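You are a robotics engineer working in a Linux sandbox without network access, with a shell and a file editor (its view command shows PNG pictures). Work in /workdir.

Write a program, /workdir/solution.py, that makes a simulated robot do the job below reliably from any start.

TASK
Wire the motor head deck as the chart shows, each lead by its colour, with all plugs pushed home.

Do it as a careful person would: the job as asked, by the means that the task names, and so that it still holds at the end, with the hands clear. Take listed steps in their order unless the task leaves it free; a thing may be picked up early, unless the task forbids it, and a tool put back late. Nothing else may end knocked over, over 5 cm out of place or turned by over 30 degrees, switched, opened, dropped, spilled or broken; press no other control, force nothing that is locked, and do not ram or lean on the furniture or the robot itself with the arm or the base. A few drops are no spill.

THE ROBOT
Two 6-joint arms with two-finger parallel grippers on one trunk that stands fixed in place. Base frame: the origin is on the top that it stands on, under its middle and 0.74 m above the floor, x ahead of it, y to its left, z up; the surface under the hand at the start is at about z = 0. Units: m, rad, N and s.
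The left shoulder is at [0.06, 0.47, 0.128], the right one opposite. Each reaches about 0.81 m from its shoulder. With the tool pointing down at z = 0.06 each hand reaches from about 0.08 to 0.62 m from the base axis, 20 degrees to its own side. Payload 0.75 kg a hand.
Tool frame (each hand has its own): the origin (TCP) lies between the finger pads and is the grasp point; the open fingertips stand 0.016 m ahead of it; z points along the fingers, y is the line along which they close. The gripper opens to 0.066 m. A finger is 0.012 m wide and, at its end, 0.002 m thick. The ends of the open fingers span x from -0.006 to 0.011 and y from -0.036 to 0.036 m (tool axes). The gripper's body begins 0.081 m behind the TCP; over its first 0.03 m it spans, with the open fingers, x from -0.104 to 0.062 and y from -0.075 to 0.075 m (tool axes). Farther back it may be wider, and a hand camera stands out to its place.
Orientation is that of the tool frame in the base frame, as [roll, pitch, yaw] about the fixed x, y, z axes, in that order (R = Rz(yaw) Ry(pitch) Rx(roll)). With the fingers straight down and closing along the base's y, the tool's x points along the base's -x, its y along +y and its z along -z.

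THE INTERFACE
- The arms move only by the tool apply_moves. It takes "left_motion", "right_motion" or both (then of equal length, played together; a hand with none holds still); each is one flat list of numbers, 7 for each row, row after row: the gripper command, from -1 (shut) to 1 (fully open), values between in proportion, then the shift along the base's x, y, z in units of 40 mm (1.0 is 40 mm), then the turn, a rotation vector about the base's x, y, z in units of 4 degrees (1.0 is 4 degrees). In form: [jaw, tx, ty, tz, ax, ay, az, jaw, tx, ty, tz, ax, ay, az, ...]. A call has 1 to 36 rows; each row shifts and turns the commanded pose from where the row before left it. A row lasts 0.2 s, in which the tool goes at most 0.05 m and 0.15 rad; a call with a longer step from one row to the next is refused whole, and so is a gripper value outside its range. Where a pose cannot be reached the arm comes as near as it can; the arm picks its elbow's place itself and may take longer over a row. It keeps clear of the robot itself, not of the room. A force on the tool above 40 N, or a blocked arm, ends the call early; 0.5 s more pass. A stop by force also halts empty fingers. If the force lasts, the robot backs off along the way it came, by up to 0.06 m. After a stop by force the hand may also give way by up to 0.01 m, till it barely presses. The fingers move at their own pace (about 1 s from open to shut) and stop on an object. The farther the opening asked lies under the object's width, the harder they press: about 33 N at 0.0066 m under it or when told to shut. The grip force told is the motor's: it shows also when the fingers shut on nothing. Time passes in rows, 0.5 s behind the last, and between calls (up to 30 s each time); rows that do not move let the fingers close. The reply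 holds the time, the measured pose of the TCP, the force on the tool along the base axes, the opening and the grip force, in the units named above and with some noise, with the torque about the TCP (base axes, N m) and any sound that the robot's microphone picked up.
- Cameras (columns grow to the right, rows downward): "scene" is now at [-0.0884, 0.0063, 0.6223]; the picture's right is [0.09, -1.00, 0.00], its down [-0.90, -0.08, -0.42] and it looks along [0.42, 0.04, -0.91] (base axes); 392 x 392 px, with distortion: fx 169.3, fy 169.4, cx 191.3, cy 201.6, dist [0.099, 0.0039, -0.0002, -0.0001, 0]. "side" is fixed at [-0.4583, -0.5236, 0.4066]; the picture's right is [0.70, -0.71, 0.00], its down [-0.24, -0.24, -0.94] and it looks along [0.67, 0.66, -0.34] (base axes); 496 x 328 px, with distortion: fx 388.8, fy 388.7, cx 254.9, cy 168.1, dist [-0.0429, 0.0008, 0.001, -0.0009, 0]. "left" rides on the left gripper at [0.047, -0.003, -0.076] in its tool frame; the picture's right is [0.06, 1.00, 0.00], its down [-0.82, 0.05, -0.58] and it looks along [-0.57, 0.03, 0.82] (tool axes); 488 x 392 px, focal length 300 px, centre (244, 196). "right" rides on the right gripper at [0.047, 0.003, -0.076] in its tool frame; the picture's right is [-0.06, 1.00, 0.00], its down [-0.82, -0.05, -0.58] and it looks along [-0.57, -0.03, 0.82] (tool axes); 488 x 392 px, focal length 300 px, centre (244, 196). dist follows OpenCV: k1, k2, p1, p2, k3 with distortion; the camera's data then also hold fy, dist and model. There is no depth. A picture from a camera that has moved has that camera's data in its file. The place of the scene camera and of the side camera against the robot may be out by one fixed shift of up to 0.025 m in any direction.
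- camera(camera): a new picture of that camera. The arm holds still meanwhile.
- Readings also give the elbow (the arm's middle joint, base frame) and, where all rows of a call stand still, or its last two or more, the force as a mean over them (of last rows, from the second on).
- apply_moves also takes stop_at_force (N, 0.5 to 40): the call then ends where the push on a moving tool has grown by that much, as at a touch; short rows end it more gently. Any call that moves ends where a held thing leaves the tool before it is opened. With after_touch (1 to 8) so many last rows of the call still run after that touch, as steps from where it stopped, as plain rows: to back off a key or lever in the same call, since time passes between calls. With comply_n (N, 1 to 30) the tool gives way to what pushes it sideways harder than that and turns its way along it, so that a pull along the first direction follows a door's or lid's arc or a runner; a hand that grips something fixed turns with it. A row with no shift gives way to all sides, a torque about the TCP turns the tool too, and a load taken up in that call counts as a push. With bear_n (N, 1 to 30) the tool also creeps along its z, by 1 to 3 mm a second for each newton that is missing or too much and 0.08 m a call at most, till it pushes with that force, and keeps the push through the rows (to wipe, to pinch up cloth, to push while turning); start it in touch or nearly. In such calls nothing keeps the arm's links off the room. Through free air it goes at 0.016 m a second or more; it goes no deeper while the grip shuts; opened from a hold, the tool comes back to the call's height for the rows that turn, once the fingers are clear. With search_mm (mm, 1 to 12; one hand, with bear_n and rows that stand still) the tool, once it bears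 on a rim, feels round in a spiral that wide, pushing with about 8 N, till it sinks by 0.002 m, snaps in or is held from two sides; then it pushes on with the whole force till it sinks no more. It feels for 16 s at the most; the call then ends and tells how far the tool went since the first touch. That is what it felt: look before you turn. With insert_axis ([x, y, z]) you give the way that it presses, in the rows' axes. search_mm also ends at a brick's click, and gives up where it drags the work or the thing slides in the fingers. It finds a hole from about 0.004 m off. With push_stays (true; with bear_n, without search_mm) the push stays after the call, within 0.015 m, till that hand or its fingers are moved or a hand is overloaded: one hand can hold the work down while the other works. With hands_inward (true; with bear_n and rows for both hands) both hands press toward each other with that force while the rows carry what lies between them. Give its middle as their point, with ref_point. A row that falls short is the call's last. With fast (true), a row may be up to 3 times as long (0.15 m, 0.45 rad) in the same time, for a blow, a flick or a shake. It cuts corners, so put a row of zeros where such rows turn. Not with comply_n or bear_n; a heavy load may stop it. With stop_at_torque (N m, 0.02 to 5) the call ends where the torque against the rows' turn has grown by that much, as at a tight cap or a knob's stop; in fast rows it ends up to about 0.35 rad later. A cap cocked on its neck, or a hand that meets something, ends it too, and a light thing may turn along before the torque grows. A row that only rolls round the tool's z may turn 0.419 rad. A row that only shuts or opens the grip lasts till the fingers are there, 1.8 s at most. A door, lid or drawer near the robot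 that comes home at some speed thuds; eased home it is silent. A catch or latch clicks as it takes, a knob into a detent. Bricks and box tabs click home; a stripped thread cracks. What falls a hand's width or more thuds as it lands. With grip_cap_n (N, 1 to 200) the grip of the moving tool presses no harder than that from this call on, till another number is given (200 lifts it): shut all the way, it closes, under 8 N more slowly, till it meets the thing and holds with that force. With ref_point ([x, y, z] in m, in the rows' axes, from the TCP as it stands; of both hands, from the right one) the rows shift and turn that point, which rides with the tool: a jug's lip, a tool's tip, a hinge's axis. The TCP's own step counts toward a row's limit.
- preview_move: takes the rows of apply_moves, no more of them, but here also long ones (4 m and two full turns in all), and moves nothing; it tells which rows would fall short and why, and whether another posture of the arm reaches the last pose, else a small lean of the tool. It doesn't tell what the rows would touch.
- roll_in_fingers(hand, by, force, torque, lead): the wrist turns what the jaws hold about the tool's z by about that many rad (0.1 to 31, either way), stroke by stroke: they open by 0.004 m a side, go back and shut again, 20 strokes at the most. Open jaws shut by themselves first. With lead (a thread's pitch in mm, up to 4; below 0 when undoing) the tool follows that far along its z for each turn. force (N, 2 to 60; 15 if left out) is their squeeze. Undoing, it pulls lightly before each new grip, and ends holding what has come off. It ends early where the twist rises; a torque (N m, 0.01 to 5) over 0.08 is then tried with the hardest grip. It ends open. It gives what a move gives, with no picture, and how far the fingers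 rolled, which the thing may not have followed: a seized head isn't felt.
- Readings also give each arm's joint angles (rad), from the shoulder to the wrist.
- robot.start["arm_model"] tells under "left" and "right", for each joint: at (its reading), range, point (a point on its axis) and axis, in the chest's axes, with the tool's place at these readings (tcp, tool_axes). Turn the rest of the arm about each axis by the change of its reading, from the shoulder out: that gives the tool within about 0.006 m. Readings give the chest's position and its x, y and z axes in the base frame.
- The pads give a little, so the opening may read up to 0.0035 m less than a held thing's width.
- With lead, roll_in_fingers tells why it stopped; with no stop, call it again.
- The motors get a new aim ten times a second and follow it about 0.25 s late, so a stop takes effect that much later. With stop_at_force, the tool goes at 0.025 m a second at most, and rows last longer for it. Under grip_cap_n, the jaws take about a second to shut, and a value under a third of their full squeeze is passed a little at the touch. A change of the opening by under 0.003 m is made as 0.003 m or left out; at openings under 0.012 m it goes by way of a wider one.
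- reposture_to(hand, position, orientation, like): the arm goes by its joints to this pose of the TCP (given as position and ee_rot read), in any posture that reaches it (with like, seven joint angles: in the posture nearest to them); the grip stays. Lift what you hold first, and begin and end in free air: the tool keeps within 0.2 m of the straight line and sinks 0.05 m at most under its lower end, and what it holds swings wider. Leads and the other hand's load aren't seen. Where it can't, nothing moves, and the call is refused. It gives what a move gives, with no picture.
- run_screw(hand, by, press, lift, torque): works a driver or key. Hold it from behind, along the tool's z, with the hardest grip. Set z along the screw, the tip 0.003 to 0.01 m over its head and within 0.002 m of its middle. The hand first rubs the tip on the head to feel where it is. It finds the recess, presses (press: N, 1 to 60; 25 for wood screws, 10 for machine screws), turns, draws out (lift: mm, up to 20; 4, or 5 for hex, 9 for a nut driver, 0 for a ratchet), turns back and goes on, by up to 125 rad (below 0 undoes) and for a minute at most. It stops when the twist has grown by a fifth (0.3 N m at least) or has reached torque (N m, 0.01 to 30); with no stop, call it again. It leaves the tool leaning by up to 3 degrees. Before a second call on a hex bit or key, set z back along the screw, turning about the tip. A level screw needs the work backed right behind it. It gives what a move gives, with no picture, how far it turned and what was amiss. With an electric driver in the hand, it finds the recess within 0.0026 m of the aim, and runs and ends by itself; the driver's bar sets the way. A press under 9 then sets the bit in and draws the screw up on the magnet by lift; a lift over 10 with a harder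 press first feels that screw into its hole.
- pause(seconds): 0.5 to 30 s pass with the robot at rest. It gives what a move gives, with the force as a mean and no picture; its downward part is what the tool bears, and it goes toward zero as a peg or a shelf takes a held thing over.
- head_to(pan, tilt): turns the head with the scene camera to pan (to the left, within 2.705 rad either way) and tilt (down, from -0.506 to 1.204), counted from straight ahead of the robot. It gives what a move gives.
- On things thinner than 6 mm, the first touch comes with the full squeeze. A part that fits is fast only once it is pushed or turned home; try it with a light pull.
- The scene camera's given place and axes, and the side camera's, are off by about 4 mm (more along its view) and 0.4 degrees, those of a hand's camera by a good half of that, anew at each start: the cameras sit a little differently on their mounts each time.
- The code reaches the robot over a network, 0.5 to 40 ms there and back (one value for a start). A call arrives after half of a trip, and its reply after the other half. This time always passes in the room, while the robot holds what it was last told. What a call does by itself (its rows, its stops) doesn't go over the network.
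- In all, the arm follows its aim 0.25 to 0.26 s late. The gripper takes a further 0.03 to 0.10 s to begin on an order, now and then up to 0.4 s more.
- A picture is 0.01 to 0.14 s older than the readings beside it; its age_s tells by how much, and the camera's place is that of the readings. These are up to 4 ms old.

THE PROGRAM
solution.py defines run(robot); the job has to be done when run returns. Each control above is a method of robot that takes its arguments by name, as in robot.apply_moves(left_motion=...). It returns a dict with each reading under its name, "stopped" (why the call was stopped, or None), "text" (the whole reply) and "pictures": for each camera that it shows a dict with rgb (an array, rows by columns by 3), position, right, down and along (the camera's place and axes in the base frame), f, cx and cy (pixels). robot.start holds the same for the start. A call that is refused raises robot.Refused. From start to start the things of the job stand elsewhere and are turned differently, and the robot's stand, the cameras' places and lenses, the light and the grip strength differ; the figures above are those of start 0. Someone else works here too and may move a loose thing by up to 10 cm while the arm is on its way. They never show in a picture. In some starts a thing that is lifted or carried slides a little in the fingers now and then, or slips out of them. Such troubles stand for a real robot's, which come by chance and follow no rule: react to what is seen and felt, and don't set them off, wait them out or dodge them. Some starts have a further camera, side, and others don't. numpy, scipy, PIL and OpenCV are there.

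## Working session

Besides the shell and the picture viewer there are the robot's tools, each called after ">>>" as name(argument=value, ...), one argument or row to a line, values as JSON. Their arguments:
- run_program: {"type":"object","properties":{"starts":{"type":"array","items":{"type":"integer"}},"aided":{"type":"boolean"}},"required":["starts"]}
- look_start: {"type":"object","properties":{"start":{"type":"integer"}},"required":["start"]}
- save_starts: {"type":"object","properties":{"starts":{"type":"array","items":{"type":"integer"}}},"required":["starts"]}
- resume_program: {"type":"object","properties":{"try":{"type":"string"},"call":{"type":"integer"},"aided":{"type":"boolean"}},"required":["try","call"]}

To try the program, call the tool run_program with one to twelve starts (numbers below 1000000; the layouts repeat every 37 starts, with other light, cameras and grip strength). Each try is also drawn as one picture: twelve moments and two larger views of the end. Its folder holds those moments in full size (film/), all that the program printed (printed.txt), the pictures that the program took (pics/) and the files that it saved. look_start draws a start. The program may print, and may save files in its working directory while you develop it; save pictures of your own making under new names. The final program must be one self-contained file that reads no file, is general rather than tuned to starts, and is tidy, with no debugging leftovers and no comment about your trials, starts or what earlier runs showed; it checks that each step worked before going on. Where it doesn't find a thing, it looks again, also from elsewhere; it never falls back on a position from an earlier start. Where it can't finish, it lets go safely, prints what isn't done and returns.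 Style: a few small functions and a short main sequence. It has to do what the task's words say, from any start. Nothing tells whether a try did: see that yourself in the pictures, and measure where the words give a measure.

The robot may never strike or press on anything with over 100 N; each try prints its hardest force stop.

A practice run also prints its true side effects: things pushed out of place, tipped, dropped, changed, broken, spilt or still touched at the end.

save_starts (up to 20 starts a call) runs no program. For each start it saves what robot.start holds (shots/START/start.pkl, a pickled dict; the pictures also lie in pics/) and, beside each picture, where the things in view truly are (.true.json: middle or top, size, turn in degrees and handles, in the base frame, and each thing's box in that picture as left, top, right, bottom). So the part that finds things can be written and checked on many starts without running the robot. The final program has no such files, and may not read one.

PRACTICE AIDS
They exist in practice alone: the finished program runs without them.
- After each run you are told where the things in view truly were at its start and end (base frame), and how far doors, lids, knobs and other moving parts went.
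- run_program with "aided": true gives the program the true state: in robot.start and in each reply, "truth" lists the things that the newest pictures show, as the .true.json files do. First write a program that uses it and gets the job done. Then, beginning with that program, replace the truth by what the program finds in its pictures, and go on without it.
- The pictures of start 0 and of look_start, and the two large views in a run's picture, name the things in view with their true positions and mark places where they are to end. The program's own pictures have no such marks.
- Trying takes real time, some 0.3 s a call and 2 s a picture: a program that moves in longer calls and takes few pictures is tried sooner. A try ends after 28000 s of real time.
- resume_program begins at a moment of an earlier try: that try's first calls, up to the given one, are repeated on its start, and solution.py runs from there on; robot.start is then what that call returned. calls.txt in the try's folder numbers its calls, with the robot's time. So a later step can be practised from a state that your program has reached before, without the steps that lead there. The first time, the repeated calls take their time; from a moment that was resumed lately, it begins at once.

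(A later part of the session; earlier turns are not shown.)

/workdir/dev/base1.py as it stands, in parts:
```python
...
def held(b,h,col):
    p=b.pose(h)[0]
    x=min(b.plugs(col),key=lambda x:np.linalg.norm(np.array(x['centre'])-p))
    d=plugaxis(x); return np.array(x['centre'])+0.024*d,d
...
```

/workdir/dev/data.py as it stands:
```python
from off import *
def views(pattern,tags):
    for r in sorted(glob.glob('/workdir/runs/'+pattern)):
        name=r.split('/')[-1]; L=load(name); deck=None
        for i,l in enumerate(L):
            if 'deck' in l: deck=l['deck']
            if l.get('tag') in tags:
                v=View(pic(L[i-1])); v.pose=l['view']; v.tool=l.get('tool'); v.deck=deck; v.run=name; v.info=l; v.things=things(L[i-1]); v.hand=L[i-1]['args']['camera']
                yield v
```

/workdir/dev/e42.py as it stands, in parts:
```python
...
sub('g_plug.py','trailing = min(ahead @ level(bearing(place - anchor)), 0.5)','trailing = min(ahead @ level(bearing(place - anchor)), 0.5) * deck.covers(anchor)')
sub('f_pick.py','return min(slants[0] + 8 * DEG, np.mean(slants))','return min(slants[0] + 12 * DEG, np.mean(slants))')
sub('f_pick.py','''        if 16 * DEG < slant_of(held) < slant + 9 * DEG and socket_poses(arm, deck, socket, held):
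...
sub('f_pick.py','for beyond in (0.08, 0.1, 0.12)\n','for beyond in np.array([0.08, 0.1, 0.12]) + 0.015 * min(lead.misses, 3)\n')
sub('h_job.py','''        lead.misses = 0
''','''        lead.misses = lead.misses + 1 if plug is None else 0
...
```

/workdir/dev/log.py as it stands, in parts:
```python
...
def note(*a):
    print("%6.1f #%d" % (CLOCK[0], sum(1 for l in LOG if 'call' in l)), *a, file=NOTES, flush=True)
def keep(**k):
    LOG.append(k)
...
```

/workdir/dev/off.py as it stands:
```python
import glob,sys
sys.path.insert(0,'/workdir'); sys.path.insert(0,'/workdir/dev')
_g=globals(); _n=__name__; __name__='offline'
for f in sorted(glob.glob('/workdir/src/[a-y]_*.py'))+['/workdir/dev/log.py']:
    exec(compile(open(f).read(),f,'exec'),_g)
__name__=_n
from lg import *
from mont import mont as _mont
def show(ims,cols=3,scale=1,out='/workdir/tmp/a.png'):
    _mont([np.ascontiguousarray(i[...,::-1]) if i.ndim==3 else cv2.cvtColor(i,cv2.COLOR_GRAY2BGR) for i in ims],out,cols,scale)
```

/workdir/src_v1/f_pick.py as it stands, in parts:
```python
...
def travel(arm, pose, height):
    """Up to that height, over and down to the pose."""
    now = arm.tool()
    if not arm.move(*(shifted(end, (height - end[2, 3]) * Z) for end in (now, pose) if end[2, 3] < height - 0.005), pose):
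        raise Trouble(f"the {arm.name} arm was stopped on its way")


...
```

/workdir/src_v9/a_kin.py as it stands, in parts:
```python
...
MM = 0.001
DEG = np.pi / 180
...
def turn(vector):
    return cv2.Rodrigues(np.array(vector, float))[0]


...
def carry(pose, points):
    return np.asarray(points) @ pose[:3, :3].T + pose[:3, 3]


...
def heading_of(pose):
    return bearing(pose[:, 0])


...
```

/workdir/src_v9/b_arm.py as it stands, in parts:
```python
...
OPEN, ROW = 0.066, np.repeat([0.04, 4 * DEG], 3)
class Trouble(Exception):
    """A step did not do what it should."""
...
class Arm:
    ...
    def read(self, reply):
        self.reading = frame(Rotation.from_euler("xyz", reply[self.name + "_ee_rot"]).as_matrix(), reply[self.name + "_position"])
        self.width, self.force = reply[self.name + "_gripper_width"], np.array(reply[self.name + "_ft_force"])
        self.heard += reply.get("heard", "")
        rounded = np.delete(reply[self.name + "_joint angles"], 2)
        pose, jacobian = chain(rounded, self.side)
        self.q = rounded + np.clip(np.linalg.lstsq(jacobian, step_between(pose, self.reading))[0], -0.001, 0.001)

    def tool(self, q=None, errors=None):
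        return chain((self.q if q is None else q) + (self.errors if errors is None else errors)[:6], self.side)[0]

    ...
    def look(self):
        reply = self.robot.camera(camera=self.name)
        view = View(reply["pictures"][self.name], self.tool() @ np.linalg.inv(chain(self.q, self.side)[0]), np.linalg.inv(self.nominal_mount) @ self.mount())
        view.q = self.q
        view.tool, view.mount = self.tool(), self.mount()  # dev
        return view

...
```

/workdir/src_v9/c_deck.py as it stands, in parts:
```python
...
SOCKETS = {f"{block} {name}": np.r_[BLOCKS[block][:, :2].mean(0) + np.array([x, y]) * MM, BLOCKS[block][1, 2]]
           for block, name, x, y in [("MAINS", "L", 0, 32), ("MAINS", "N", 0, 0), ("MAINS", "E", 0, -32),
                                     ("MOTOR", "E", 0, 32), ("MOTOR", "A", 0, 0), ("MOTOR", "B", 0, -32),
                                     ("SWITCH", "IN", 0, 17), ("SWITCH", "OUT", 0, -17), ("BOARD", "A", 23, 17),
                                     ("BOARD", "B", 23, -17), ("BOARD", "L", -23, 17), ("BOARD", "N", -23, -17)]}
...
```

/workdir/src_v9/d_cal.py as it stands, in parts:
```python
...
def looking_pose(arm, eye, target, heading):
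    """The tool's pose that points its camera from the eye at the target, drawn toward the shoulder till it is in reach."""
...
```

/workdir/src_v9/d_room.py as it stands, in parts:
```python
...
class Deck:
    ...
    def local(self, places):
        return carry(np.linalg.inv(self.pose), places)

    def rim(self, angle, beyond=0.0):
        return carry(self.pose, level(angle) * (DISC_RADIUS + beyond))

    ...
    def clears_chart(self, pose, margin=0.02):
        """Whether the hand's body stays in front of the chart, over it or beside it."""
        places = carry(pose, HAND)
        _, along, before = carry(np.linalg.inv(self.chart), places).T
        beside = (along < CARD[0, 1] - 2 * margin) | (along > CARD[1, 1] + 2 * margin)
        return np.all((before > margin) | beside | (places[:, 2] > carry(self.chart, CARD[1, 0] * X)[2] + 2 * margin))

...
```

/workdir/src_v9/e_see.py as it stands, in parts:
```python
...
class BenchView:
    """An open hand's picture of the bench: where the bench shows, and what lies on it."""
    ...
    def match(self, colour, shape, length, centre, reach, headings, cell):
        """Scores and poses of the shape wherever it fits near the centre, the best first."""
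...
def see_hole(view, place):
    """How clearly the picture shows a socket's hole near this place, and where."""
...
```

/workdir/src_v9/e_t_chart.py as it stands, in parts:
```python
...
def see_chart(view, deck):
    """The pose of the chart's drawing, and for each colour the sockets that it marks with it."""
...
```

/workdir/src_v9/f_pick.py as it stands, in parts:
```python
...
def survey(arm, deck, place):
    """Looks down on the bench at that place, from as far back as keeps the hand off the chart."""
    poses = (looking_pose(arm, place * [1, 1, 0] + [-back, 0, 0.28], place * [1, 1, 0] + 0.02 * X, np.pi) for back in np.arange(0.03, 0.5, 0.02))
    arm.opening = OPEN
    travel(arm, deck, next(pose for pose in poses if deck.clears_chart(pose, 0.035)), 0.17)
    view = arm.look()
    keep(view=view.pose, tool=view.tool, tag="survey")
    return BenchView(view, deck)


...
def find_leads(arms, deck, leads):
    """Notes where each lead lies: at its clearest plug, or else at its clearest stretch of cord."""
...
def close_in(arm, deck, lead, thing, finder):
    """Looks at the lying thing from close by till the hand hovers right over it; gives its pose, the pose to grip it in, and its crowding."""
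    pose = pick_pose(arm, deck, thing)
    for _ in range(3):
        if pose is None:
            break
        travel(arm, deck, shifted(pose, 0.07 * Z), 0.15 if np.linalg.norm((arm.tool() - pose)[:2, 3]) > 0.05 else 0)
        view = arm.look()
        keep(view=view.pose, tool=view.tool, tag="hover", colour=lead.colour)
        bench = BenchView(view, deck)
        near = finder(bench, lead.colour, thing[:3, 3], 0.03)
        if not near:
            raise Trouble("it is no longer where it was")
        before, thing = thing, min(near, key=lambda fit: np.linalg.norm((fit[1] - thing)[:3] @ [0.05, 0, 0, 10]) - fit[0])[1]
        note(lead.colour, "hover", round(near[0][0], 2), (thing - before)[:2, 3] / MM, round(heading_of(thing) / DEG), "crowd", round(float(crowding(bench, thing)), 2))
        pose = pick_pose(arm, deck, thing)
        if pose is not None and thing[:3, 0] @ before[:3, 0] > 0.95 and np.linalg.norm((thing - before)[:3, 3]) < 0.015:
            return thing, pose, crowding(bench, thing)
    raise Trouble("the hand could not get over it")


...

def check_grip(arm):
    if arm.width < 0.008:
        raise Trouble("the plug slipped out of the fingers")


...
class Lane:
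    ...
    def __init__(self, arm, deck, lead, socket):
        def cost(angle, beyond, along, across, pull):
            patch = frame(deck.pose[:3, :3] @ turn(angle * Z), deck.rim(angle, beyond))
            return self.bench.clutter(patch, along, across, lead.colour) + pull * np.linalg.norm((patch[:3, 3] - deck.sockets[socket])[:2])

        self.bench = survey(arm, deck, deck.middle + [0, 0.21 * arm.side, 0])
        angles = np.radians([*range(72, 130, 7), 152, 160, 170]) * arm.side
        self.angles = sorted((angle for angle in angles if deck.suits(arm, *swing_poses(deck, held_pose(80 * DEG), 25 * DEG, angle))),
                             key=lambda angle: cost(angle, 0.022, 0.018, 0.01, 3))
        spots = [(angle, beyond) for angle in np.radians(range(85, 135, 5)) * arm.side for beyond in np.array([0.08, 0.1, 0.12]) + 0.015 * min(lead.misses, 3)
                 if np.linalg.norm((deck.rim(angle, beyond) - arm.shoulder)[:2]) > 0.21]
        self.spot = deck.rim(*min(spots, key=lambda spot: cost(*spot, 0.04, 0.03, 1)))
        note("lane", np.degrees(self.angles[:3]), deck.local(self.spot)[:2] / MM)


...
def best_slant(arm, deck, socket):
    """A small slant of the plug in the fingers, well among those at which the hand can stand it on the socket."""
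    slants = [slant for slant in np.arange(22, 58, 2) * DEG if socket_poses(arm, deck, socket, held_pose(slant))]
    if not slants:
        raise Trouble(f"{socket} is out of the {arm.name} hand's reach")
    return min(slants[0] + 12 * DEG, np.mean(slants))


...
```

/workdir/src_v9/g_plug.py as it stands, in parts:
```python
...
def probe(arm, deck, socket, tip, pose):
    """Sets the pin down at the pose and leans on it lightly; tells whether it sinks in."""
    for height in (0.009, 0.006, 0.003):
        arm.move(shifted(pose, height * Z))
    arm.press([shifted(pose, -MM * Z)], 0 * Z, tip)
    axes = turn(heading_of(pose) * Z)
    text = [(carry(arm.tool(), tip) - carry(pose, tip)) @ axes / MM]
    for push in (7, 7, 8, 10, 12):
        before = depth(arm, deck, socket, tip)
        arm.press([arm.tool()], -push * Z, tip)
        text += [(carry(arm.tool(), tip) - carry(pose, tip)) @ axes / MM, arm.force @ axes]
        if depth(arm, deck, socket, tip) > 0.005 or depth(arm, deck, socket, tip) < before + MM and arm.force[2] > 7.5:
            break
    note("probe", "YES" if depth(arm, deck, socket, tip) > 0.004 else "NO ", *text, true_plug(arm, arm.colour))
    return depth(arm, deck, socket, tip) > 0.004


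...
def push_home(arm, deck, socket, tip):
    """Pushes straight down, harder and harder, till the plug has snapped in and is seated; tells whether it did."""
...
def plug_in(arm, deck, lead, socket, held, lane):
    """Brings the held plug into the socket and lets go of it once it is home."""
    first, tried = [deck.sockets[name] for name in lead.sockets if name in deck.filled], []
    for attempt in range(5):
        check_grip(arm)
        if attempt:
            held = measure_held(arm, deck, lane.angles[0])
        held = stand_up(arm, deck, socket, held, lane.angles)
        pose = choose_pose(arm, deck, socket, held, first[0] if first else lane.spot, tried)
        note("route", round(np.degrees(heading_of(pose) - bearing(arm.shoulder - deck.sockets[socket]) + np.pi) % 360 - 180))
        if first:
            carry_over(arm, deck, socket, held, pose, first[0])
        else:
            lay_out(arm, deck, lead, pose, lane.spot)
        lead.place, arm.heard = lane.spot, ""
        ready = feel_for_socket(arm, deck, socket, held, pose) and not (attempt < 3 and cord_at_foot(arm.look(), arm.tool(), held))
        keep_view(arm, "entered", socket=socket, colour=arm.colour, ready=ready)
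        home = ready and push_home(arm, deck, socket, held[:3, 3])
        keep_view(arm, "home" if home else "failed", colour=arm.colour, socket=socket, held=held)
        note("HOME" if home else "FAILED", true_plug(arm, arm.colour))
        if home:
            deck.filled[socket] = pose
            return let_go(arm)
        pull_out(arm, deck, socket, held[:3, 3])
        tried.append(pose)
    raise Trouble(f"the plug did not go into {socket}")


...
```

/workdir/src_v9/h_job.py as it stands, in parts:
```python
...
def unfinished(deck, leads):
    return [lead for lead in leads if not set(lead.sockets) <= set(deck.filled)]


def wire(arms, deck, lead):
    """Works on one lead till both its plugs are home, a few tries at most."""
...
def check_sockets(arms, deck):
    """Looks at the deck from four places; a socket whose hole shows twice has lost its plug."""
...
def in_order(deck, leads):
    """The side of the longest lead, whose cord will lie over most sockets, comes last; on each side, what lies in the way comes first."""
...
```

>>> run_program(
  starts=[39,40,46,43],
  aided=true,
)

```text
start 39: the program ran to its end; ended at 877 s after 649 calls; force stops 0; side effects: none; picture: runs/044_start39/film.png
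truly, at the start (base frame, m): brown lead middle [0.31, 0.202, 0.002]; brown bullet plug middle [0.213, 0.222, 0.006], turned -93.0 degrees; brown bullet plug middle [0.231, 0.188, 0.006], turned -93.0 degrees; black lead middle [0.238, -0.143, 0.002]; black bullet plug middle [0.143, -0.11, 0.006], turned -90.0 degrees; black bullet plug middle [0.163, -0.144, 0.006], turned -90.0 degrees; blue lead middle [0.453, 0.25, 0.002]; blue bullet plug middle [0.365, 0.314, 0.006], turned -118.0 degrees; blue bullet plug middle [0.367, 0.274, 0.006], turned -118.0 degrees; green lead middle [0.263, 0.337, 0.002]; green bullet plug middle [0.175, 0.291, 0.006], turned -54.0 degrees; green bullet plug middle [0.212, 0.276, 0.006], turned -54.0 degrees; red lead middle [0.242, -0.349, 0.002]; red bullet plug middle [0.168, -0.268, 0.006], turned -129.0 degrees; red bullet plug middle [0.162, -0.307, 0.006], turned -129.0 degrees; white lead middle [0.431, -0.315, 0.002]
truly, at the end (base frame, m): brown lead middle [0.294, 0.03, 0.066]; brown bullet plug middle [0.238, 0.017, 0.054], turned -144.0 degrees; brown bullet plug middle [0.298, 0.104, 0.05], turned -87.0 degrees; black lead middle [0.254, -0.038, 0.054]; black bullet plug middle [0.308, -0.055, 0.05], turned 50.0 degrees; black bullet plug middle [0.238, -0.017, 0.054], turned 117.0 degrees; blue lead middle [0.309, -0.018, 0.058]; blue bullet plug middle [0.308, -0.089, 0.05], turned 165.0 degrees; blue bullet plug middle [0.298, 0.072, 0.05], turned -89.0 degrees; green lead middle [0.343, 0.098, 0.081]; green bullet plug middle [0.298, 0.04, 0.05], turned -157.0 degrees; green bullet plug middle [0.37, 0.088, 0.064], turned -101.0 degrees; red lead middle [0.345, 0.016, 0.075]; red bullet plug middle [0.37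, 0.056, 0.064], turned 90.0 degrees; red bullet plug middle [0.354, -0.055, 0.05], turned -75.0 degrees; white lead middle [0.385, -0.023, 0.065]
chart moved [0. 0. 0.]
Done: every plug has snapped home as the chart shows.
wall 2074 cpu 42

start 40: the program ran to its end; ended at 1058 s after 779 calls; force stops 0; side effects: none; picture: runs/044_start40/film.png
truly, at the start (base frame, m): brown lead middle [0.276, 0.13, 0.002]; brown bullet plug middle [0.183, 0.161, 0.006], turned -101.0 degrees; brown bullet plug middle [0.196, 0.124, 0.006], turned -101.0 degrees; black lead middle [0.24, -0.264, 0.002]; black bullet plug middle [0.15, -0.224, 0.006], turned -105.0 degrees; black bullet plug middle [0.16, -0.262, 0.006], turned -105.0 degrees; blue lead middle [0.202, 0.157, 0.003]; blue bullet plug middle [0.11, 0.162, 0.006], turned -112.0 degrees; blue bullet plug middle [0.116, 0.123, 0.006], turned -112.0 degrees; green lead middle [0.273, 0.304, 0.002]; green bullet plug middle [0.179, 0.333, 0.006], turned -98.0 degrees; green bullet plug middle [0.194, 0.297, 0.006], turned -98.0 degrees; red lead middle [0.385, -0.331, 0.002]; red bullet plug middle [0.277, -0.319, 0.006], turned -88.0 degrees; red bullet plug middle [0.298, -0.352, 0.006], turned -88.0 degrees; white lead middle [0.364, -0.491, 0.002]
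truly, at the end (base frame, m): brown lead middle [0.214, 0.032, 0.068]; brown bullet plug middle [0.188, -0.033, 0.054], turned -104.0 degrees; brown bullet plug middle [0.248, 0.054, 0.05], turned -124.0 degrees; black lead middle [0.246, -0.068, 0.055]; black bullet plug middle [0.188, -0.067, 0.054], turned -148.0 degrees; black bullet plug middle [0.258, -0.105, 0.05], turned 42.0 degrees; blue lead middle [0.276, -0.049, 0.054]; blue bullet plug middle [0.248, 0.022, 0.05], turned -86.0 degrees; blue bullet plug middle [0.258, -0.139, 0.05], turned 179.0 degrees; green lead middle [0.296, 0.05, 0.097]; green bullet plug middle [0.248, -0.01, 0.05], turned -155.0 degrees; green bullet plug middle [0.32, 0.038, 0.064], turned -99.0 degrees; red lead middle [0.332, -0.007, 0.081]; red bullet plug middle [0.304, -0.105, 0.05], turned -82.0 degrees; red bullet plug middle [0.32, 0.006, 0.064], turned -47.0 degrees; white lead middle [0.339, -0.045, 0.082]
The brown lead needs another try: the fingers may have caught a cord with the plug.
The brown lead needs another try: the fingers may have caught a cord with the plug.
The brown lead needs another try: the fingers may have caught a cord with the plug.
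The brown lead needs another try: the fingers may have caught a cord with the plug.
The brown lead needs another try: the plug was not made out in the fingers.
chart moved [-0.  2.  0.]
Done: every plug has snapped home as the chart shows.
wall 2446 cpu 46

start 46: the program ran to its end; ended at 873 s after 627 calls; force stops 0; side effects: none; picture: runs/044_start46/film.png
truly, at the start (base frame, m): brown lead middle [0.18, 0.18, 0.002]; brown bullet plug middle [0.093, 0.221, 0.006], turned -113.0 degrees; brown bullet plug middle [0.098, 0.182, 0.006], turned -113.0 degrees; black lead middle [0.118, -0.184, 0.002]; black bullet plug middle [0.022, -0.163, 0.006], turned -93.0 degrees; black bullet plug middle [0.04, -0.198, 0.006], turned -93.0 degrees; blue lead middle [0.182, 0.264, 0.002]; blue bullet plug middle [0.093, 0.327, 0.006], turned -117.0 degrees; blue bullet plug middle [0.096, 0.287, 0.006], turned -117.0 degrees; green lead middle [0.301, 0.356, 0.002]; green bullet plug middle [0.206, 0.384, 0.006], turned -98.0 degrees; green bullet plug middle [0.222, 0.348, 0.006], turned -98.0 degrees; red lead middle [0.359, -0.296, 0.002]; red bullet plug middle [0.254, -0.268, 0.006], turned -97.0 degrees; red bullet plug middle [0.27, -0.304, 0.006], turned -97.0 degrees; white lead middle [0.319, -0.396, 0.002]
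truly, at the end (base frame, m): brown lead middle [0.201, 0.033, 0.076]; brown bullet plug middle [0.138, 0.017, 0.054], turned 138.0 degrees; brown bullet plug middle [0.198, 0.104, 0.05], turned 132.0 degrees; black lead middle [0.171, -0.062, 0.055]; black bullet plug middle [0.138, -0.017, 0.054], turned 121.0 degrees; black bullet plug middle [0.208, -0.055, 0.05], turned 51.0 degrees; blue lead middle [0.214, 0.019, 0.076]; blue bullet plug middle [0.198, 0.072, 0.05], turned -91.0 degrees; blue bullet plug middle [0.208, -0.089, 0.05], turned -52.0 degrees; green lead middle [0.224, 0.037, 0.096]; green bullet plug middle [0.27, 0.088, 0.064], turned -99.0 degrees; green bullet plug middle [0.198, 0.04, 0.05], turned 22.0 degrees; red lead middle [0.282, 0.044, 0.082]; red bullet plug middle [0.254, -0.055, 0.05], turned -65.0 degrees; red bullet plug middle [0.27, 0.056, 0.064], turned -52.0 degrees; white lead middle [0.256, 0.002, 0.073]
chart moved [0. 0. 0.]
Done: every plug has snapped home as the chart shows.
wall 2051 cpu 40

start 43: the program ran to its end; ended at 949 s after 723 calls; force stops 0; side effects: none; picture: runs/044_start43/film.png
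truly, at the start (base frame, m): brown lead middle [0.271, 0.239, 0.004]; brown bullet plug middle [0.175, 0.244, 0.006], turned -87.0 degrees; brown bullet plug middle [0.194, 0.214, 0.006], turned -84.0 degrees; black lead middle [0.207, -0.141, 0.003]; black bullet plug middle [0.132, -0.073, 0.006], turned -124.0 degrees; black bullet plug middle [0.133, -0.115, 0.006], turned -123.0 degrees; blue lead middle [0.309, 0.288, 0.003]; blue bullet plug middle [0.201, 0.313, 0.006], turned -95.0 degrees; blue bullet plug middle [0.222, 0.281, 0.006], turned -99.0 degrees; green lead middle [0.377, 0.324, 0.002]; green bullet plug middle [0.292, 0.374, 0.006], turned -112.0 degrees; green bullet plug middle [0.297, 0.335, 0.006], turned -111.0 degrees; red lead middle [0.25, -0.19, 0.003]; red bullet plug middle [0.141, -0.192, 0.006], turned -81.0 degrees; red bullet plug middle [0.166, -0.222, 0.006], turned -81.0 degrees; white lead middle [0.384, -0.243, 0.002]
truly, at the end (base frame, m): brown lead middle [0.291, 0.039, 0.064]; brown bullet plug middle [0.238, 0.017, 0.054], turned 173.0 degrees; brown bullet plug middle [0.298, 0.104, 0.05], turned -76.0 degrees; black lead middle [0.263, -0.04, 0.057]; black bullet plug middle [0.308, -0.055, 0.05], turned 136.0 degrees; black bullet plug middle [0.238, -0.017, 0.054], turned 27.0 degrees; blue lead middle [0.345, -0.008, 0.075]; blue bullet plug middle [0.308, -0.089, 0.05], turned 165.0 degrees; blue bullet plug middle [0.298, 0.072, 0.05], turned -89.0 degrees; green lead middle [0.362, 0.039, 0.114]; green bullet plug middle [0.298, 0.04, 0.05], turned 159.0 degrees; green bullet plug middle [0.37, 0.088, 0.064], turned -100.0 degrees; red lead middle [0.372, -0.018, 0.081]; red bullet plug middle [0.37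, 0.056, 0.064], turned -171.0 degrees; red bullet plug middle [0.354, -0.055, 0.05], turned -74.0 degrees; white lead middle [0.37, -0.058, 0.071]
chart moved [-7. -0.  5.]
Done: every plug has snapped home as the chart shows.
wall 2250 cpu 45
```

```bash
cd /workdir; for r in 39 40 46 43; do echo == $r; grep -e TROUBLE -e FAILED -e '!' -e unplug -e detour runs/044_start$r/notes.txt | grep -v "\[('heard', 'snap')\]$" | cut -c1-200; done; ls runs/044_start43 runs/044_start43/pics | head -30; cat dev/t69.py dev/t24.py
```

```text
== 39
== 40
 494.7 #366 TROUBLE the fingers may have caught a cord with the plug
 516.3 #380 TROUBLE the fingers may have caught a cord with the plug
 596.5 #443 TROUBLE the fingers may have caught a cord with the plug
 616.4 #457 TROUBLE the fingers may have caught a cord with the plug
 657.8 #487 TROUBLE the plug was not made out in the fingers
 670.5 #496 unplug [ 2.21  2.18 -1.53] 9.7
 672.6 #499    !  [('heard', 'pop')]
== 46
== 43
 566.8 #433 unplug [ 0.2  -0.61  0.07] 9.9
 569.6 #437    !  [('heard', 'pop')]
runs/044_start43:
calls.txt
film
film.png
log.pkl
notes.txt
pics
printed.txt
solution.py

runs/044_start43/pics:
000_left.json
000_left.png
000_right.json
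000_right.png
000_scene.json
000_scene.png
000_side.json
000_side.png
005_scene.json
005_scene.png
007_left.json
007_left.png
009_left.json
009_left.png
012_left.json
012_left.png
014_left.json
014_left.png
017_left.json
# first (after parking) and last film frames
from off import *
ims=[]
for pat in sys.argv[1:]:
  for r in sorted(glob.glob('/workdir/runs/'+pat)):
    F=sorted(glob.glob(r+'/film/*.png'))
    for f in (F[0],F[-1]):
        im=cv2.imread(f)[...,::-1][40:320,190:450].copy(); cv2.putText(im,r.split('/')[-1][2:],(2,272),0,0.5,(255,0,255),2); ims.append(im)
show(ims,8,0.95)
from data import *
ims=[]
for p in sys.argv[1:]:
    for v in list(views(p,['final']))[-1:]:
        ims.append(v.rgb[:300,60:440].copy())
show(ims,4,1.05)
```

View /workdir/runs/044_start43/film.png

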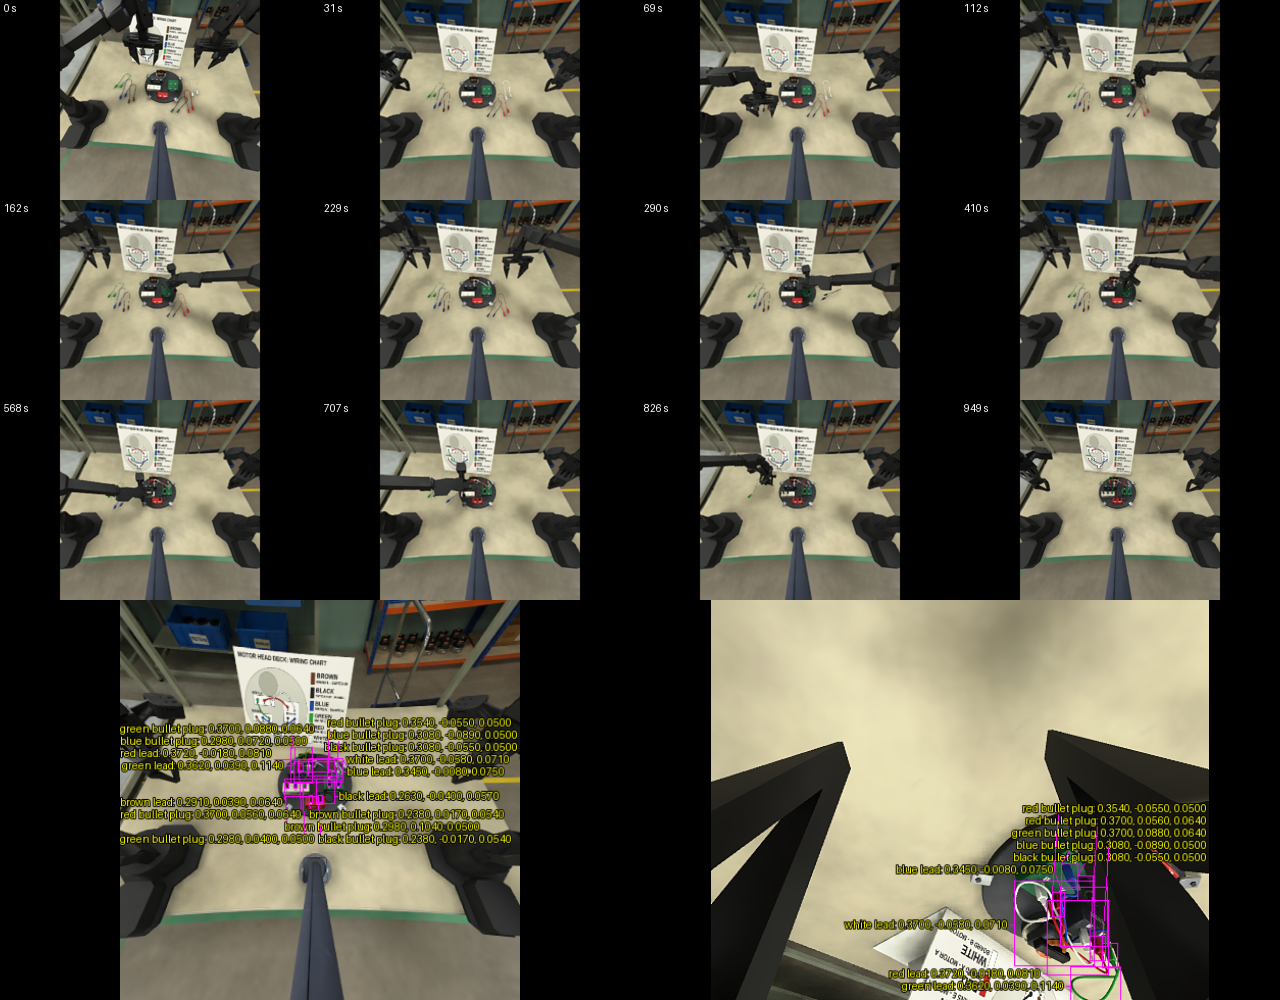

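```bash
cd /workdir; sed -n '/=====.*brown/,$p' runs/044_start40/notes.txt | grep -v -e push -e probe | cut -c1-200 | head -90; sed -n '/#42[0-9]/,/#45[0-9]/p' runs/044_start43/notes.txt | cut -c1-200 | head -30
```

```text
 481.2 #354 ===== brown MAINS L misses 0
 481.2 #354 survey brown [(0.94, [-103.0, 211.0], 169, 0.17), (0.94, [-90.0, 173.0], 171, 0.22)]
 483.1 #358 brown hover 0.95 [0.09 2.01] 169 crowd 0.13
 485.3 #361 down [0.37 1.43 0.24] lean 30
 486.6 #362 width 9.7
 494.7 #366 TROUBLE the fingers may have caught a cord with the plug
 498.2 #368 lane [121.  79. 107.] [-89.95 247.14]
 498.2 #368 ===== brown MAINS L misses 1
 498.2 #368 survey brown [(0.89, [3.0, 234.0], 34, 0.15), (0.94, [-74.0, 159.0], -178, 0.63)]
 505.3 #372 brown hover 0.85 [0.05 1.71] 34 crowd 0.13
 507.5 #375 down [ 0.41 -1.21  0.5 ] lean 30
 508.9 #376 width 12.399999999999999
 516.3 #380 TROUBLE the fingers may have caught a cord with the plug
 520.0 #382 lane [107. 121. 100.] [-95.08 261.23]
 520.0 #382 ===== brown MAINS L misses 2
 520.0 #382 survey brown [(0.94, [-86.0, 157.0], -163, 0.04), (0.89, [-93.0, 232.0], 99, 0.13)]
 522.1 #386 brown hover 0.95 [1.06 1.84] -163 crowd 0.06
 526.7 #392 down [ 0.46  2.37 -0.31] lean 22
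 528.0 #393 width 9.7
 537.9 #399 swing 107 [ 0.52  0.97 -2.14] [ 0.8 -1.  -1.3]
 541.1 #404 held 5.0 slant 26 slid [-1.47  0.24 -0.66] true slant 26 dz -0.6
 541.1 #404 route 60
 560.8 #411 over MAINS L 0.95 [0.2 2. ] (array([247.,  54.,  79.]), -94.0, 1)
 571.8 #420    !  [('heard', 'snap')]
 573.2 #423 HOME (array([248.,  53.,  50.]), -95.0, 1)
 580.6 #428 lane [107. 121.  79.] [ 19.87 227.13]
 580.6 #428 ===== brown SWITCH IN misses 0
 580.6 #428 survey brown [(0.9, [-80.0, 231.0], 86, 0.17)]
 585.8 #432 brown hover 0.86 [0.5 2.5] 90 crowd 0.15
 590.4 #438 down [-0.08 -0.3  -0.16] lean 22
 591.7 #439 width 12.399999999999999
 596.5 #443 TROUBLE the fingers may have caught a cord with the plug
 599.9 #445 lane [107. 121. 100.] [-21.18 242.08]
 599.9 #445 ===== brown SWITCH IN misses 1
 599.9 #445 survey brown [(0.88, [14.0, 246.0], 45, 0.14)]
 606.3 #449 brown hover 0.87 [1.06 1.06] 43 crowd 0.12
 608.8 #452 down [ 0.13 -1.17  0.4 ] lean 30
 610.1 #453 width 12.200000000000001
 616.4 #457 TROUBLE the fingers may have caught a cord with the plug
 619.6 #459 lane [107. 121. 100.] [ 22.49 257.02]
 619.6 #459 ===== brown SWITCH IN misses 2
 619.6 #459 survey brown [(0.89, [-24.0, 234.0], 81, 0.14)]
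 624.5 #463 brown hover 0.86 [0.36 1.3 ] 81 crowd 0.13
 629.0 #469 down [-0.99  1.57 -1.17] lean 22
 630.4 #470 width 12.200000000000001
 642.5 #475 swing 107 [ 3.16  0.64 -0.89] [ 1.5 -3.2 -0.3]
 645.8 #480 held 3.2 slant 28 slid [1.61 1.03 0.58] true slant 3 dz -7.5
 647.1 #482 held 3.7 slant 18 slid [ 4.35 -0.25  0.94] true slant 3 dz -10.5
 648.4 #484 held 3.7 slant 16 slid [3.52 0.   1.81] true slant 3 dz -9.4
 657.8 #487 TROUBLE the plug was not made out in the fingers
 661.2 #489 lane [121. 107.  93.] [ 23.79 271.96]
 661.2 #489 ===== brown SWITCH IN misses 3
 670.5 #496 unplug [ 2.21  2.18 -1.53] 9.7
 672.6 #499    !  [('heard', 'pop')]
 673.4 #500 pulled (array([248.,  54.,  84.]), -95.0, 3)
 682.8 #505 held 6.1 slant 36 slid [-1.37  0.26  0.76] true slant 36 dz 0.0
 682.8 #505 route 30
 706.6 #512 over MAINS L 0.96 [0.2 2.2] (array([247.,  51.,  79.]), -125.0, 1)
 722.0 #527    !  [('heard', 'snap')]
 723.4 #530 HOME (array([248.,  54.,  50.]), -124.0, 1)
 730.7 #535 lane [107. 121. 100.] [-47.41 268.85]
 730.7 #535 ===== brown SWITCH IN misses 4
 730.7 #535 survey brown [(0.93, [12.0, 229.0], 137, 0.22)]
 733.0 #539 brown hover 0.93 [-0.39  1.05] 137 crowd 0.2
 737.8 #545 down [ 1.79  1.03 -0.01] lean 30
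 739.3 #546 width 10.0
 749.8 #551 swing 107 [-0.19  0.01 -2.15] [ 0.6 -0.6 -1. ]
 752.5 #556 held 5.2 slant 21 slid [-3.38  0.28  1.15] true slant 21 dz -0.7
 752.5 #556 route 60
 752.5 #556 beyond [75]
 770.1 #561 over SWITCH IN 0.97 [-0.4  1.8] (array([187., -34.,  87.]), -104.0, 1)
 782.5 #572    !  [('heard', 'snap')]
 784.0 #575 HOME (array([187., -33.,  54.]), -104.0, 2)
 789.9 #580 lane [121. 107. 100.] [-96.36 206.64]
 789.9 #580 ===== blue MAINS N misses 0
 789.9 #580 survey blue [(0.95, [-97.0, 278.0], 133, 0.0), (0.94, [-115.0, 223.0], 156, 0.0)]
 793.2 #584 blue hover 0.96 [1.09 1.77] 133 crowd 0.0
 796.2 #588 down [-0.41  0.36 -0.14] lean 30
 797.5 #589 width 9.7
 809.7 #596 swing 121 [-0.16 -1.79 -0.47] [ 0.9 -1.9 -0.7]
 813.0 #601 held 4.8 slant 27 slid [ 0.31  0.24 -1.45] true slant 26 dz -1.7
 814.4 #603 held 5.6 slant 26 slid [-0.1   0.23 -0.49] true slant 26 dz -0.3
 814.4 #603 route 70
 838.8 #610 over MAINS N 0.96 [0.4 1.8] (array([248.,  21.,  79.]), -86.0, 1)
 850.4 #620    !  [('heard', 'snap')]
 851.8 #623 HOME (array([248.,  22.,  50.]), -87.0, 1)
 857.8 #628 lane [121. 107. 100.] [-96.36 206.64]
 857.8 #628 ===== blue BOARD N misses 0
 857.8 #628 survey blue [(0.94, [-121.0, 220.0], 92, 0.0)]
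 862.2 #632 blue hover 0.95 [1.9  3.89] 96 crowd 0.0
 553.4 #421 lane [107. 100.  93.] [-96.36 206.64]
 553.4 #421 ===== brown SWITCH IN misses 0
 553.4 #421 survey brown [(0.93, [-78.0, 237.0], 135, 0.49)]
 555.0 #423 survey brown [(0.93, [-78.0, 237.0], 137, 0.5)]
 556.6 #425 survey brown [(0.93, [-78.0, 237.0], 137, 0.54)]
 558.6 #427 survey brown []
 566.8 #433 unplug [ 0.2  -0.61  0.07] 9.9
 569.6 #437    !  [('heard', 'pop')]
 570.6 #438 pulled (array([297., 105.,  85.]), -87.0, 1)
 576.9 #442 held 4.9 slant 36 slid [ 0.44 -0.97 -0.91] true slant 33 dz -1.0
 578.1 #444 held 5.2 slant 36 slid [-0.18 -0.72 -0.33] true slant 33 dz -0.6
 578.1 #444 route 70
 597.4 #451 over MAINS L 0.95 [-0.6  0. ] (array([297., 104.,  79.]), -76.0, 2)
```

```bash
cd /workdir/dev; cat > e43.py <<'EOF'
from sub import *
sub('f_pick.py','''    poses = (looking_pose(arm, place * [1, 1, 0] + [-back, 0, 0.28], place * [1, 1, 0] + 0.02 * X, np.pi) for back in np.arange(0.03, 0.5, 0.02))
    arm.opening = OPEN
    travel(arm, deck, next(pose for pose in poses if deck.clears_chart(pose, 0.035)), 0.17)
    view = arm.look()
    keep(view=view.pose, tool=view.tool, tag="survey")
    return BenchView(view, deck)
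''','''    arm.opening, place = OPEN, place * [1, 1, 0]
    for back in np.arange(0.03, 0.5, 0.02):
        pose = looking_pose(arm, place + [-back, 0, 0.28], place + 0.02 * X, np.pi)
        if deck.clears_chart(pose, 0.035):
            travel(arm, deck, pose, 0.17)
            view = arm.look()
            keep(view=view.pose, tool=view.tool, tag="survey")
            return BenchView(view, deck)
    raise Trouble("no place to look from")
''')
sub('f_pick.py','''    return min(slants[0] + 12 * DEG, np.mean(slants))
''','''    wanted = min(slants[0] + 12 * DEG, np.mean(slants))
    return min(slants, key=lambda slant: abs(slant - wanted))
''')
sub('f_pick.py','''        self.spot = deck.rim(*min(spots''','''        if not self.angles or not spots:
            raise Trouble(f"the {arm.name} hand has no room beside the deck")
        self.spot = deck.rim(*min(spots''')
sub('h_job.py','''    for _ in range(3):
        find_leads(arms, deck, unfinished(deck, leads))
        note({l.colour: (deck.local(l.place)[:2] / MM).round().tolist() for l in leads if l.place is not None})
        for lead in in_order(deck, [lead for lead in unfinished(deck, leads) if lead.place is not None]):
            wire(arms, deck, lead)
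        check_sockets(arms, deck)
        if not unfinished(deck, leads):
            return
    raise Trouble("no plug is home in " + ", ".join(name for name in SOCKETS if name not in deck.filled))
''','''    for _ in range(3):
        try:
            find_leads(arms, deck, unfinished(deck, leads))
            note({l.colour: (deck.local(l.place)[:2] / MM).round().tolist() for l in leads if l.place is not None})
            for lead in in_order(deck, [lead for lead in unfinished(deck, leads) if lead.place is not None]):
                wire(arms, deck, lead)
            check_sockets(arms, deck)
            if not unfinished(deck, leads):
                return
        except Trouble as trouble:
            print(f"Looking again: {trouble}.")
    empty = [name for name in SOCKETS if name not in deck.filled]
    raise Trouble("no plug is home in " + ", ".join(empty) if empty else "the sockets could not be checked")
''')
EOF
python3 e43.py
cat > /workdir/strip.py <<'EOF'
import glob, re, sys
s = "".join(open(f).read() for f in sorted(glob.glob('/workdir/src/[a-y]_*.py')))
lines = [l for l in s.split("\n") if not re.match(r"\s*(note|keep|keep_view|keep_scene)\(", l) and not l.endswith("# dev")]
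s = "\n".join(lines)
def sub(a, b, n=1):
    global s
    assert s.count(a) == n, (a, s.count(a))
    s = s.replace(a, b)
sub("""            view = arm.look()
            return BenchView(view, deck)""", "            return BenchView(arm.look(), deck)")
sub("""        view = arm.look()
        bench = BenchView(view, deck)""", "        bench = BenchView(arm.look(), deck)")
sub("""            view = arm.look()
            deck.chart, wiring = see_chart(view, deck)""", "            deck.chart, wiring = see_chart(arm.look(), deck)")
sub("""    axes = turn(heading_of(pose) * Z)
    text = [(carry(arm.tool(), tip) - carry(pose, tip)) @ axes / MM]
""", "")
sub("""        text += [(carry(arm.tool(), tip) - carry(pose, tip)) @ axes / MM, arm.force @ axes]
""", "")
sub("""        home = ready and push_home(arm, deck, socket, held[:3, 3])
        if home:""", "        if ready and push_home(arm, deck, socket, held[:3, 3]):")
sub("""    view = arm.look()
    check_grip(arm)
    clear, hole = see_hole(view, place)""", """    check_grip(arm)
    clear, hole = see_hole(arm.look(), place)""")
open(sys.argv[1], "w").write(s.rstrip("\n") + "\n")
EOF
cd /workdir; python3 strip.py tmp/final.py; python3 -m py_compile tmp/final.py; wc tmp/final.py; awk '{ if (length($0)>140) print NR": "length($0) }' tmp/final.py | tr '\n' ' '; grep -n -e 'note\b' -e 'keep' -e true_ -e dev tmp/final.py
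```

```text
 1270  8726 66049 tmp/final.py
172: 157 281: 146 332: 147 389: 144 401: 151 402: 152 461: 181 566: 154 567: 150 568: 148 594: 146 643: 146 680: 142 689: 144 709: 160 715: 156 804: 190 814: 144 826: 141 845: 142 921: 158 957: 154 992: 152 1023: 148 1028: 145 1036: 160 1114: 157 1179: 149 201:        """Takes note of how far the command lies from what the arm, in free air, should need."""
308:    keep = (front != ((other * to_eye).sum(1) > 0)) & (to_eye @ camera[:3, 2] < -0.03) & ~hidden(points, camera[:3, 3])
309:    pixels = view.project(points[keep], camera)
310:    tangent = view.project((points + along * MM)[keep], camera) - pixels
311:    tangent *= np.where(front[keep], 1, -1)[:, None] / (np.linalg.norm(tangent, axis=1)[:, None] + 1e-9)
312:    return points[keep], kinds[keep], pixels, tangent[:, ::-1] * [1, -1]
358:    weight = strength / (0.15**4 + strength.max(1, keepdims=True)) * np.exp(-0.5 * (steps / spread) ** 2)
792:    """Looks down on the bench at that place, from as far back as keeps the hand off the chart."""
903:    """The hand's poses that keep the pin's tip at the foot of the rim while the plug turns in the fingers to that slant."""
992:    """The hand's pose at the socket that keeps the fingers off other plugs, and the cord, on its way to its anchor, behind them and off the sockets."""
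```

```bash
cd /workdir; awk '{ if (length($0)>140) print NR": "$0 }' tmp/final.py; python3 - <<'EOF'
import ast,collections
src=open('/workdir/tmp/final.py').read(); t=ast.parse(src)
names=collections.Counter(n.id for n in ast.walk(t) if isinstance(n,ast.Name) and isinstance(n.ctx,ast.Load))
attrs=collections.Counter(n.attr for n in ast.walk(t) if isinstance(n,ast.Attribute) and isinstance(n.ctx,ast.Load))
import builtins
top=set()
for n in t.body:
    if isinstance(n,(ast.FunctionDef,ast.ClassDef)): top.add(n.name)
    elif isinstance(n,ast.Assign): top|={m.id for m in ast.walk(n) if isinstance(m,ast.Name) and isinstance(m.ctx,ast.Store)}
    elif isinstance(n,(ast.Import,ast.ImportFrom)): top|={a.asname or a.name for a in n.names}
print('unused top',[n for n in top if not names[n]])
for c in t.body:
    if isinstance(c,ast.ClassDef):
        print(c.name,'unused',[f.name for f in c.body if isinstance(f,ast.FunctionDef) and not attrs[f.name] and f.name!='__init__'])
print('attrs stored, unused',{n.attr for n in ast.walk(t) if isinstance(n,ast.Attribute) and isinstance(n.ctx,ast.Store)}-set(attrs))
for f in ast.walk(t):
    if isinstance(f,ast.FunctionDef):
        loads={n.id for n in ast.walk(f) if isinstance(n,ast.Name) and isinstance(n.ctx,ast.Load)}
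        stores={n.id for n in ast.walk(f) if isinstance(n,ast.Name) and isinstance(n.ctx,ast.Store)}|{a.arg for a in f.args.args}
        u=stores-loads-{'_','self'}
        if u: print(f.name,'unused',u)
allst={n.id for n in ast.walk(t) if isinstance(n,ast.Name) and isinstance(n.ctx,ast.Store)}|{a.arg for n in ast.walk(t) if isinstance(n,ast.arguments) for a in n.args+[x for x in (n.vararg,n.kwarg) if x]}|{n.name for n in ast.walk(t) if isinstance(n,(ast.FunctionDef,ast.ExceptHandler))}
print('undefined',set(names)-allst-top-set(dir(builtins)))
print(sorted(((f.end_lineno-f.lineno,f.name) for f in ast.walk(t) if isinstance(f,ast.FunctionDef)),reverse=True)[:10])
EOF
```

```text
172:         view = View(reply["pictures"][self.name], self.tool() @ np.linalg.inv(chain(self.q, self.side)[0]), np.linalg.inv(self.nominal_mount) @ self.mount())
281:             for start, end, face, count in ((a + high, b + high, Z, 12), (b + low, a + low, -Z, 6), (b + high, b + low, normals[(i + 1) % 4], 4)):
332:     slopes = [[cv2.Sobel(cv2.GaussianBlur(layer, (0, 0), 2.5), -1, *way, scale=1.5) * free for way in ((1, 0), (0, 1))] for layer in layers[:RING]]
389:     for contour in cv2.findContours(cv2.morphologyEx(mask, cv2.MORPH_OPEN, np.ones((size, size))), cv2.RETR_EXTERNAL, cv2.CHAIN_APPROX_NONE)[0]:
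401:     for (a, area_a), (b, area_b) in itertools.product(patches(view, red > 0.55), patches(view, (green > 0.3) & (view.rgb[..., 1] > view.rgb[..., 2]))):
402:         misfit = ((np.linalg.norm(b - a) - np.linalg.norm(board - switch)) / 0.01) ** 2 + (np.log([area_a / 0.0028, area_b / 0.0065]) ** 2).sum() / 0.15
461:         for swing, aside, height in ((90, 0.05, 0.3), (90, 0.17, 0.2), (135, 0.1, 0.24), (180, 0.06, 0.25), (45, 0.03, 0.24), (0, 0.13, 0.22), (-45, 0.08, 0.25), (-80, 0.08, 0.24)):
566: TINTS = {"brown": [(0.55, -0.25, -1.25), (0.24, 0.01, -0.4), (0.09, 0.1, 0.26)], "black": [(-0.03, 0.08, -1.7), (-0.04, 0.14, -0.65), (0.09, 0.08, 0.22)],
567:          "blue": [(-0.55, 0.9, -0.9), (-0.3, 0.65, -0.3), (0.18, 0.18, 0.4)], "green": [(-1.05, -0.75, -0.3), (-0.75, -0.45, 0.15), (0.2, 0.18, 0.4)],
568:          "red": [(1.3, 0.1, -1.35), (0.7, 0.1, -0.5), (0.18, 0.13, 0.35)], "white": [(-0.04, 0.13, 0.12), (-0.06, 0.17, 0.35), (0.07, 0.065, 0.15)]}
594:     return usual + cv2.GaussianBlur((seen - usual) * weight[..., None], (0, 0), size) / (cv2.GaussianBlur(weight, (0, 0), size)[..., None] + 0.05)
643:         for _, pose in self.match(colour, PLUG_SHAPE, 0.03, self.middle if centre is None else centre, reach, np.arange(24) * 15 * DEG, 1.5 * MM):
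680:     right, left = (np.r_[line((-15.5, half * s, flank), (-17.5, half * s, flank), 3, 0.4), line((-6, 1.65 * s, 0), (-2, 1.65 * s, 0), 3, 0.6),
689:     """How clearly an edge runs through each pixel with bare bench to its right, left, above and below, in the pictures that show most of it."""
709:         score = sum(sample(edges, views[0].project(tips[:, None] + (part[:, :3] * facing) @ axes.T, camera)) @ part[:, 3] for edges, part in zip(maps, outline))
715:     rough = sorted((search(soft, usual, usual, (0.7, 0.7, 2), (14, 4, 4)) for usual in map(held_pose, np.arange(4, 110, 5) * DEG)), key=lambda fit: -fit[0])
804:     return [np.array([x, y, 0]) for x, y in ((0.33, near), (0.1, near - 0.03 * arm.side), (0.12, 0.28 * arm.side), (0.27, 0.33 * arm.side), (0.28, 0.46 * arm.side), (0.42, 0.36 * arm.side))]
814:         found = [fit for bench in benches for fit in bench.plugs(lead.colour)] or [fit for bench in benches for fit in bench.cords(lead.colour)]
826:         if free and deck.suits(arm, pose, shifted(pose, 0.07 * Z)) and arm.clears_itself(*(shifted(pose, up * Z) for up in (0.15, 0.07, 0))):
845:     """Looks at the lying thing from close by till the hand hovers right over it; gives its pose, the pose to grip it in, and its crowding."""
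921:         spots = [(angle, beyond) for angle in np.radians(range(85, 135, 5)) * arm.side for beyond in np.array([0.08, 0.1, 0.12]) + 0.015 * min(lead.misses, 3)
957:     poses = [hand_pose(bearing(arm.shoulder - place) + aside * DEG, -slant_of(held), place, held[:3, 3]) for aside in sorted(range(-90, 91, 10), key=abs)]
992:     """The hand's pose at the socket that keeps the fingers off other plugs, and the cord, on its way to its anchor, behind them and off the sockets."""
1023:     arm.move(raised_pose(arm, spot + 0.025 * outward, lead.length + 0.025, pose), raised_pose(arm, spot - 0.04 * outward, lead.length - 0.03, pose),
1028:     """Carries a lead's second plug past the first, which stays behind the fingers, and on till the cord trails it; then back over its socket."""
1036:     arm.move(shifted(arm.tool(), (0.1 - here[2]) * Z), *over(here, ahead, 0), *over(anchor, ahead, 0.07, 0.05, 0.03), *beyond, *beyond, shifted(pose, 0.06 * Z))
1114:     pose = shifted(max(socket_poses(arm, deck, socket, held), key=lambda pose: 500 * deck.finger_room(pose, socket) + pose[:2, 0] @ before[:2, 0]), -PIN * Z)
1179:     near, far = sorted(lead.sockets, key=lambda name: (name not in deck.filled, np.linalg.norm(deck.sockets[name] - deck.rim(100 * DEG * arm.side))))
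unused top ['_', 'run']
Trouble unused []
View unused []
Arm unused []
Deck unused []
BenchView unused []
Lead unused []
Lane unused []
attrs stored, unused set()
undefined set()
[(28, 'connect'), (20, 'plug_in'), (18, 'calibrate'), (17, 'adjust'), (16, 'see_held'), (16, 'play'), (15, 'deck_edges'), (15, 'close_in'), (14, 'edge_offsets'), (13, 'wire_deck')]
```

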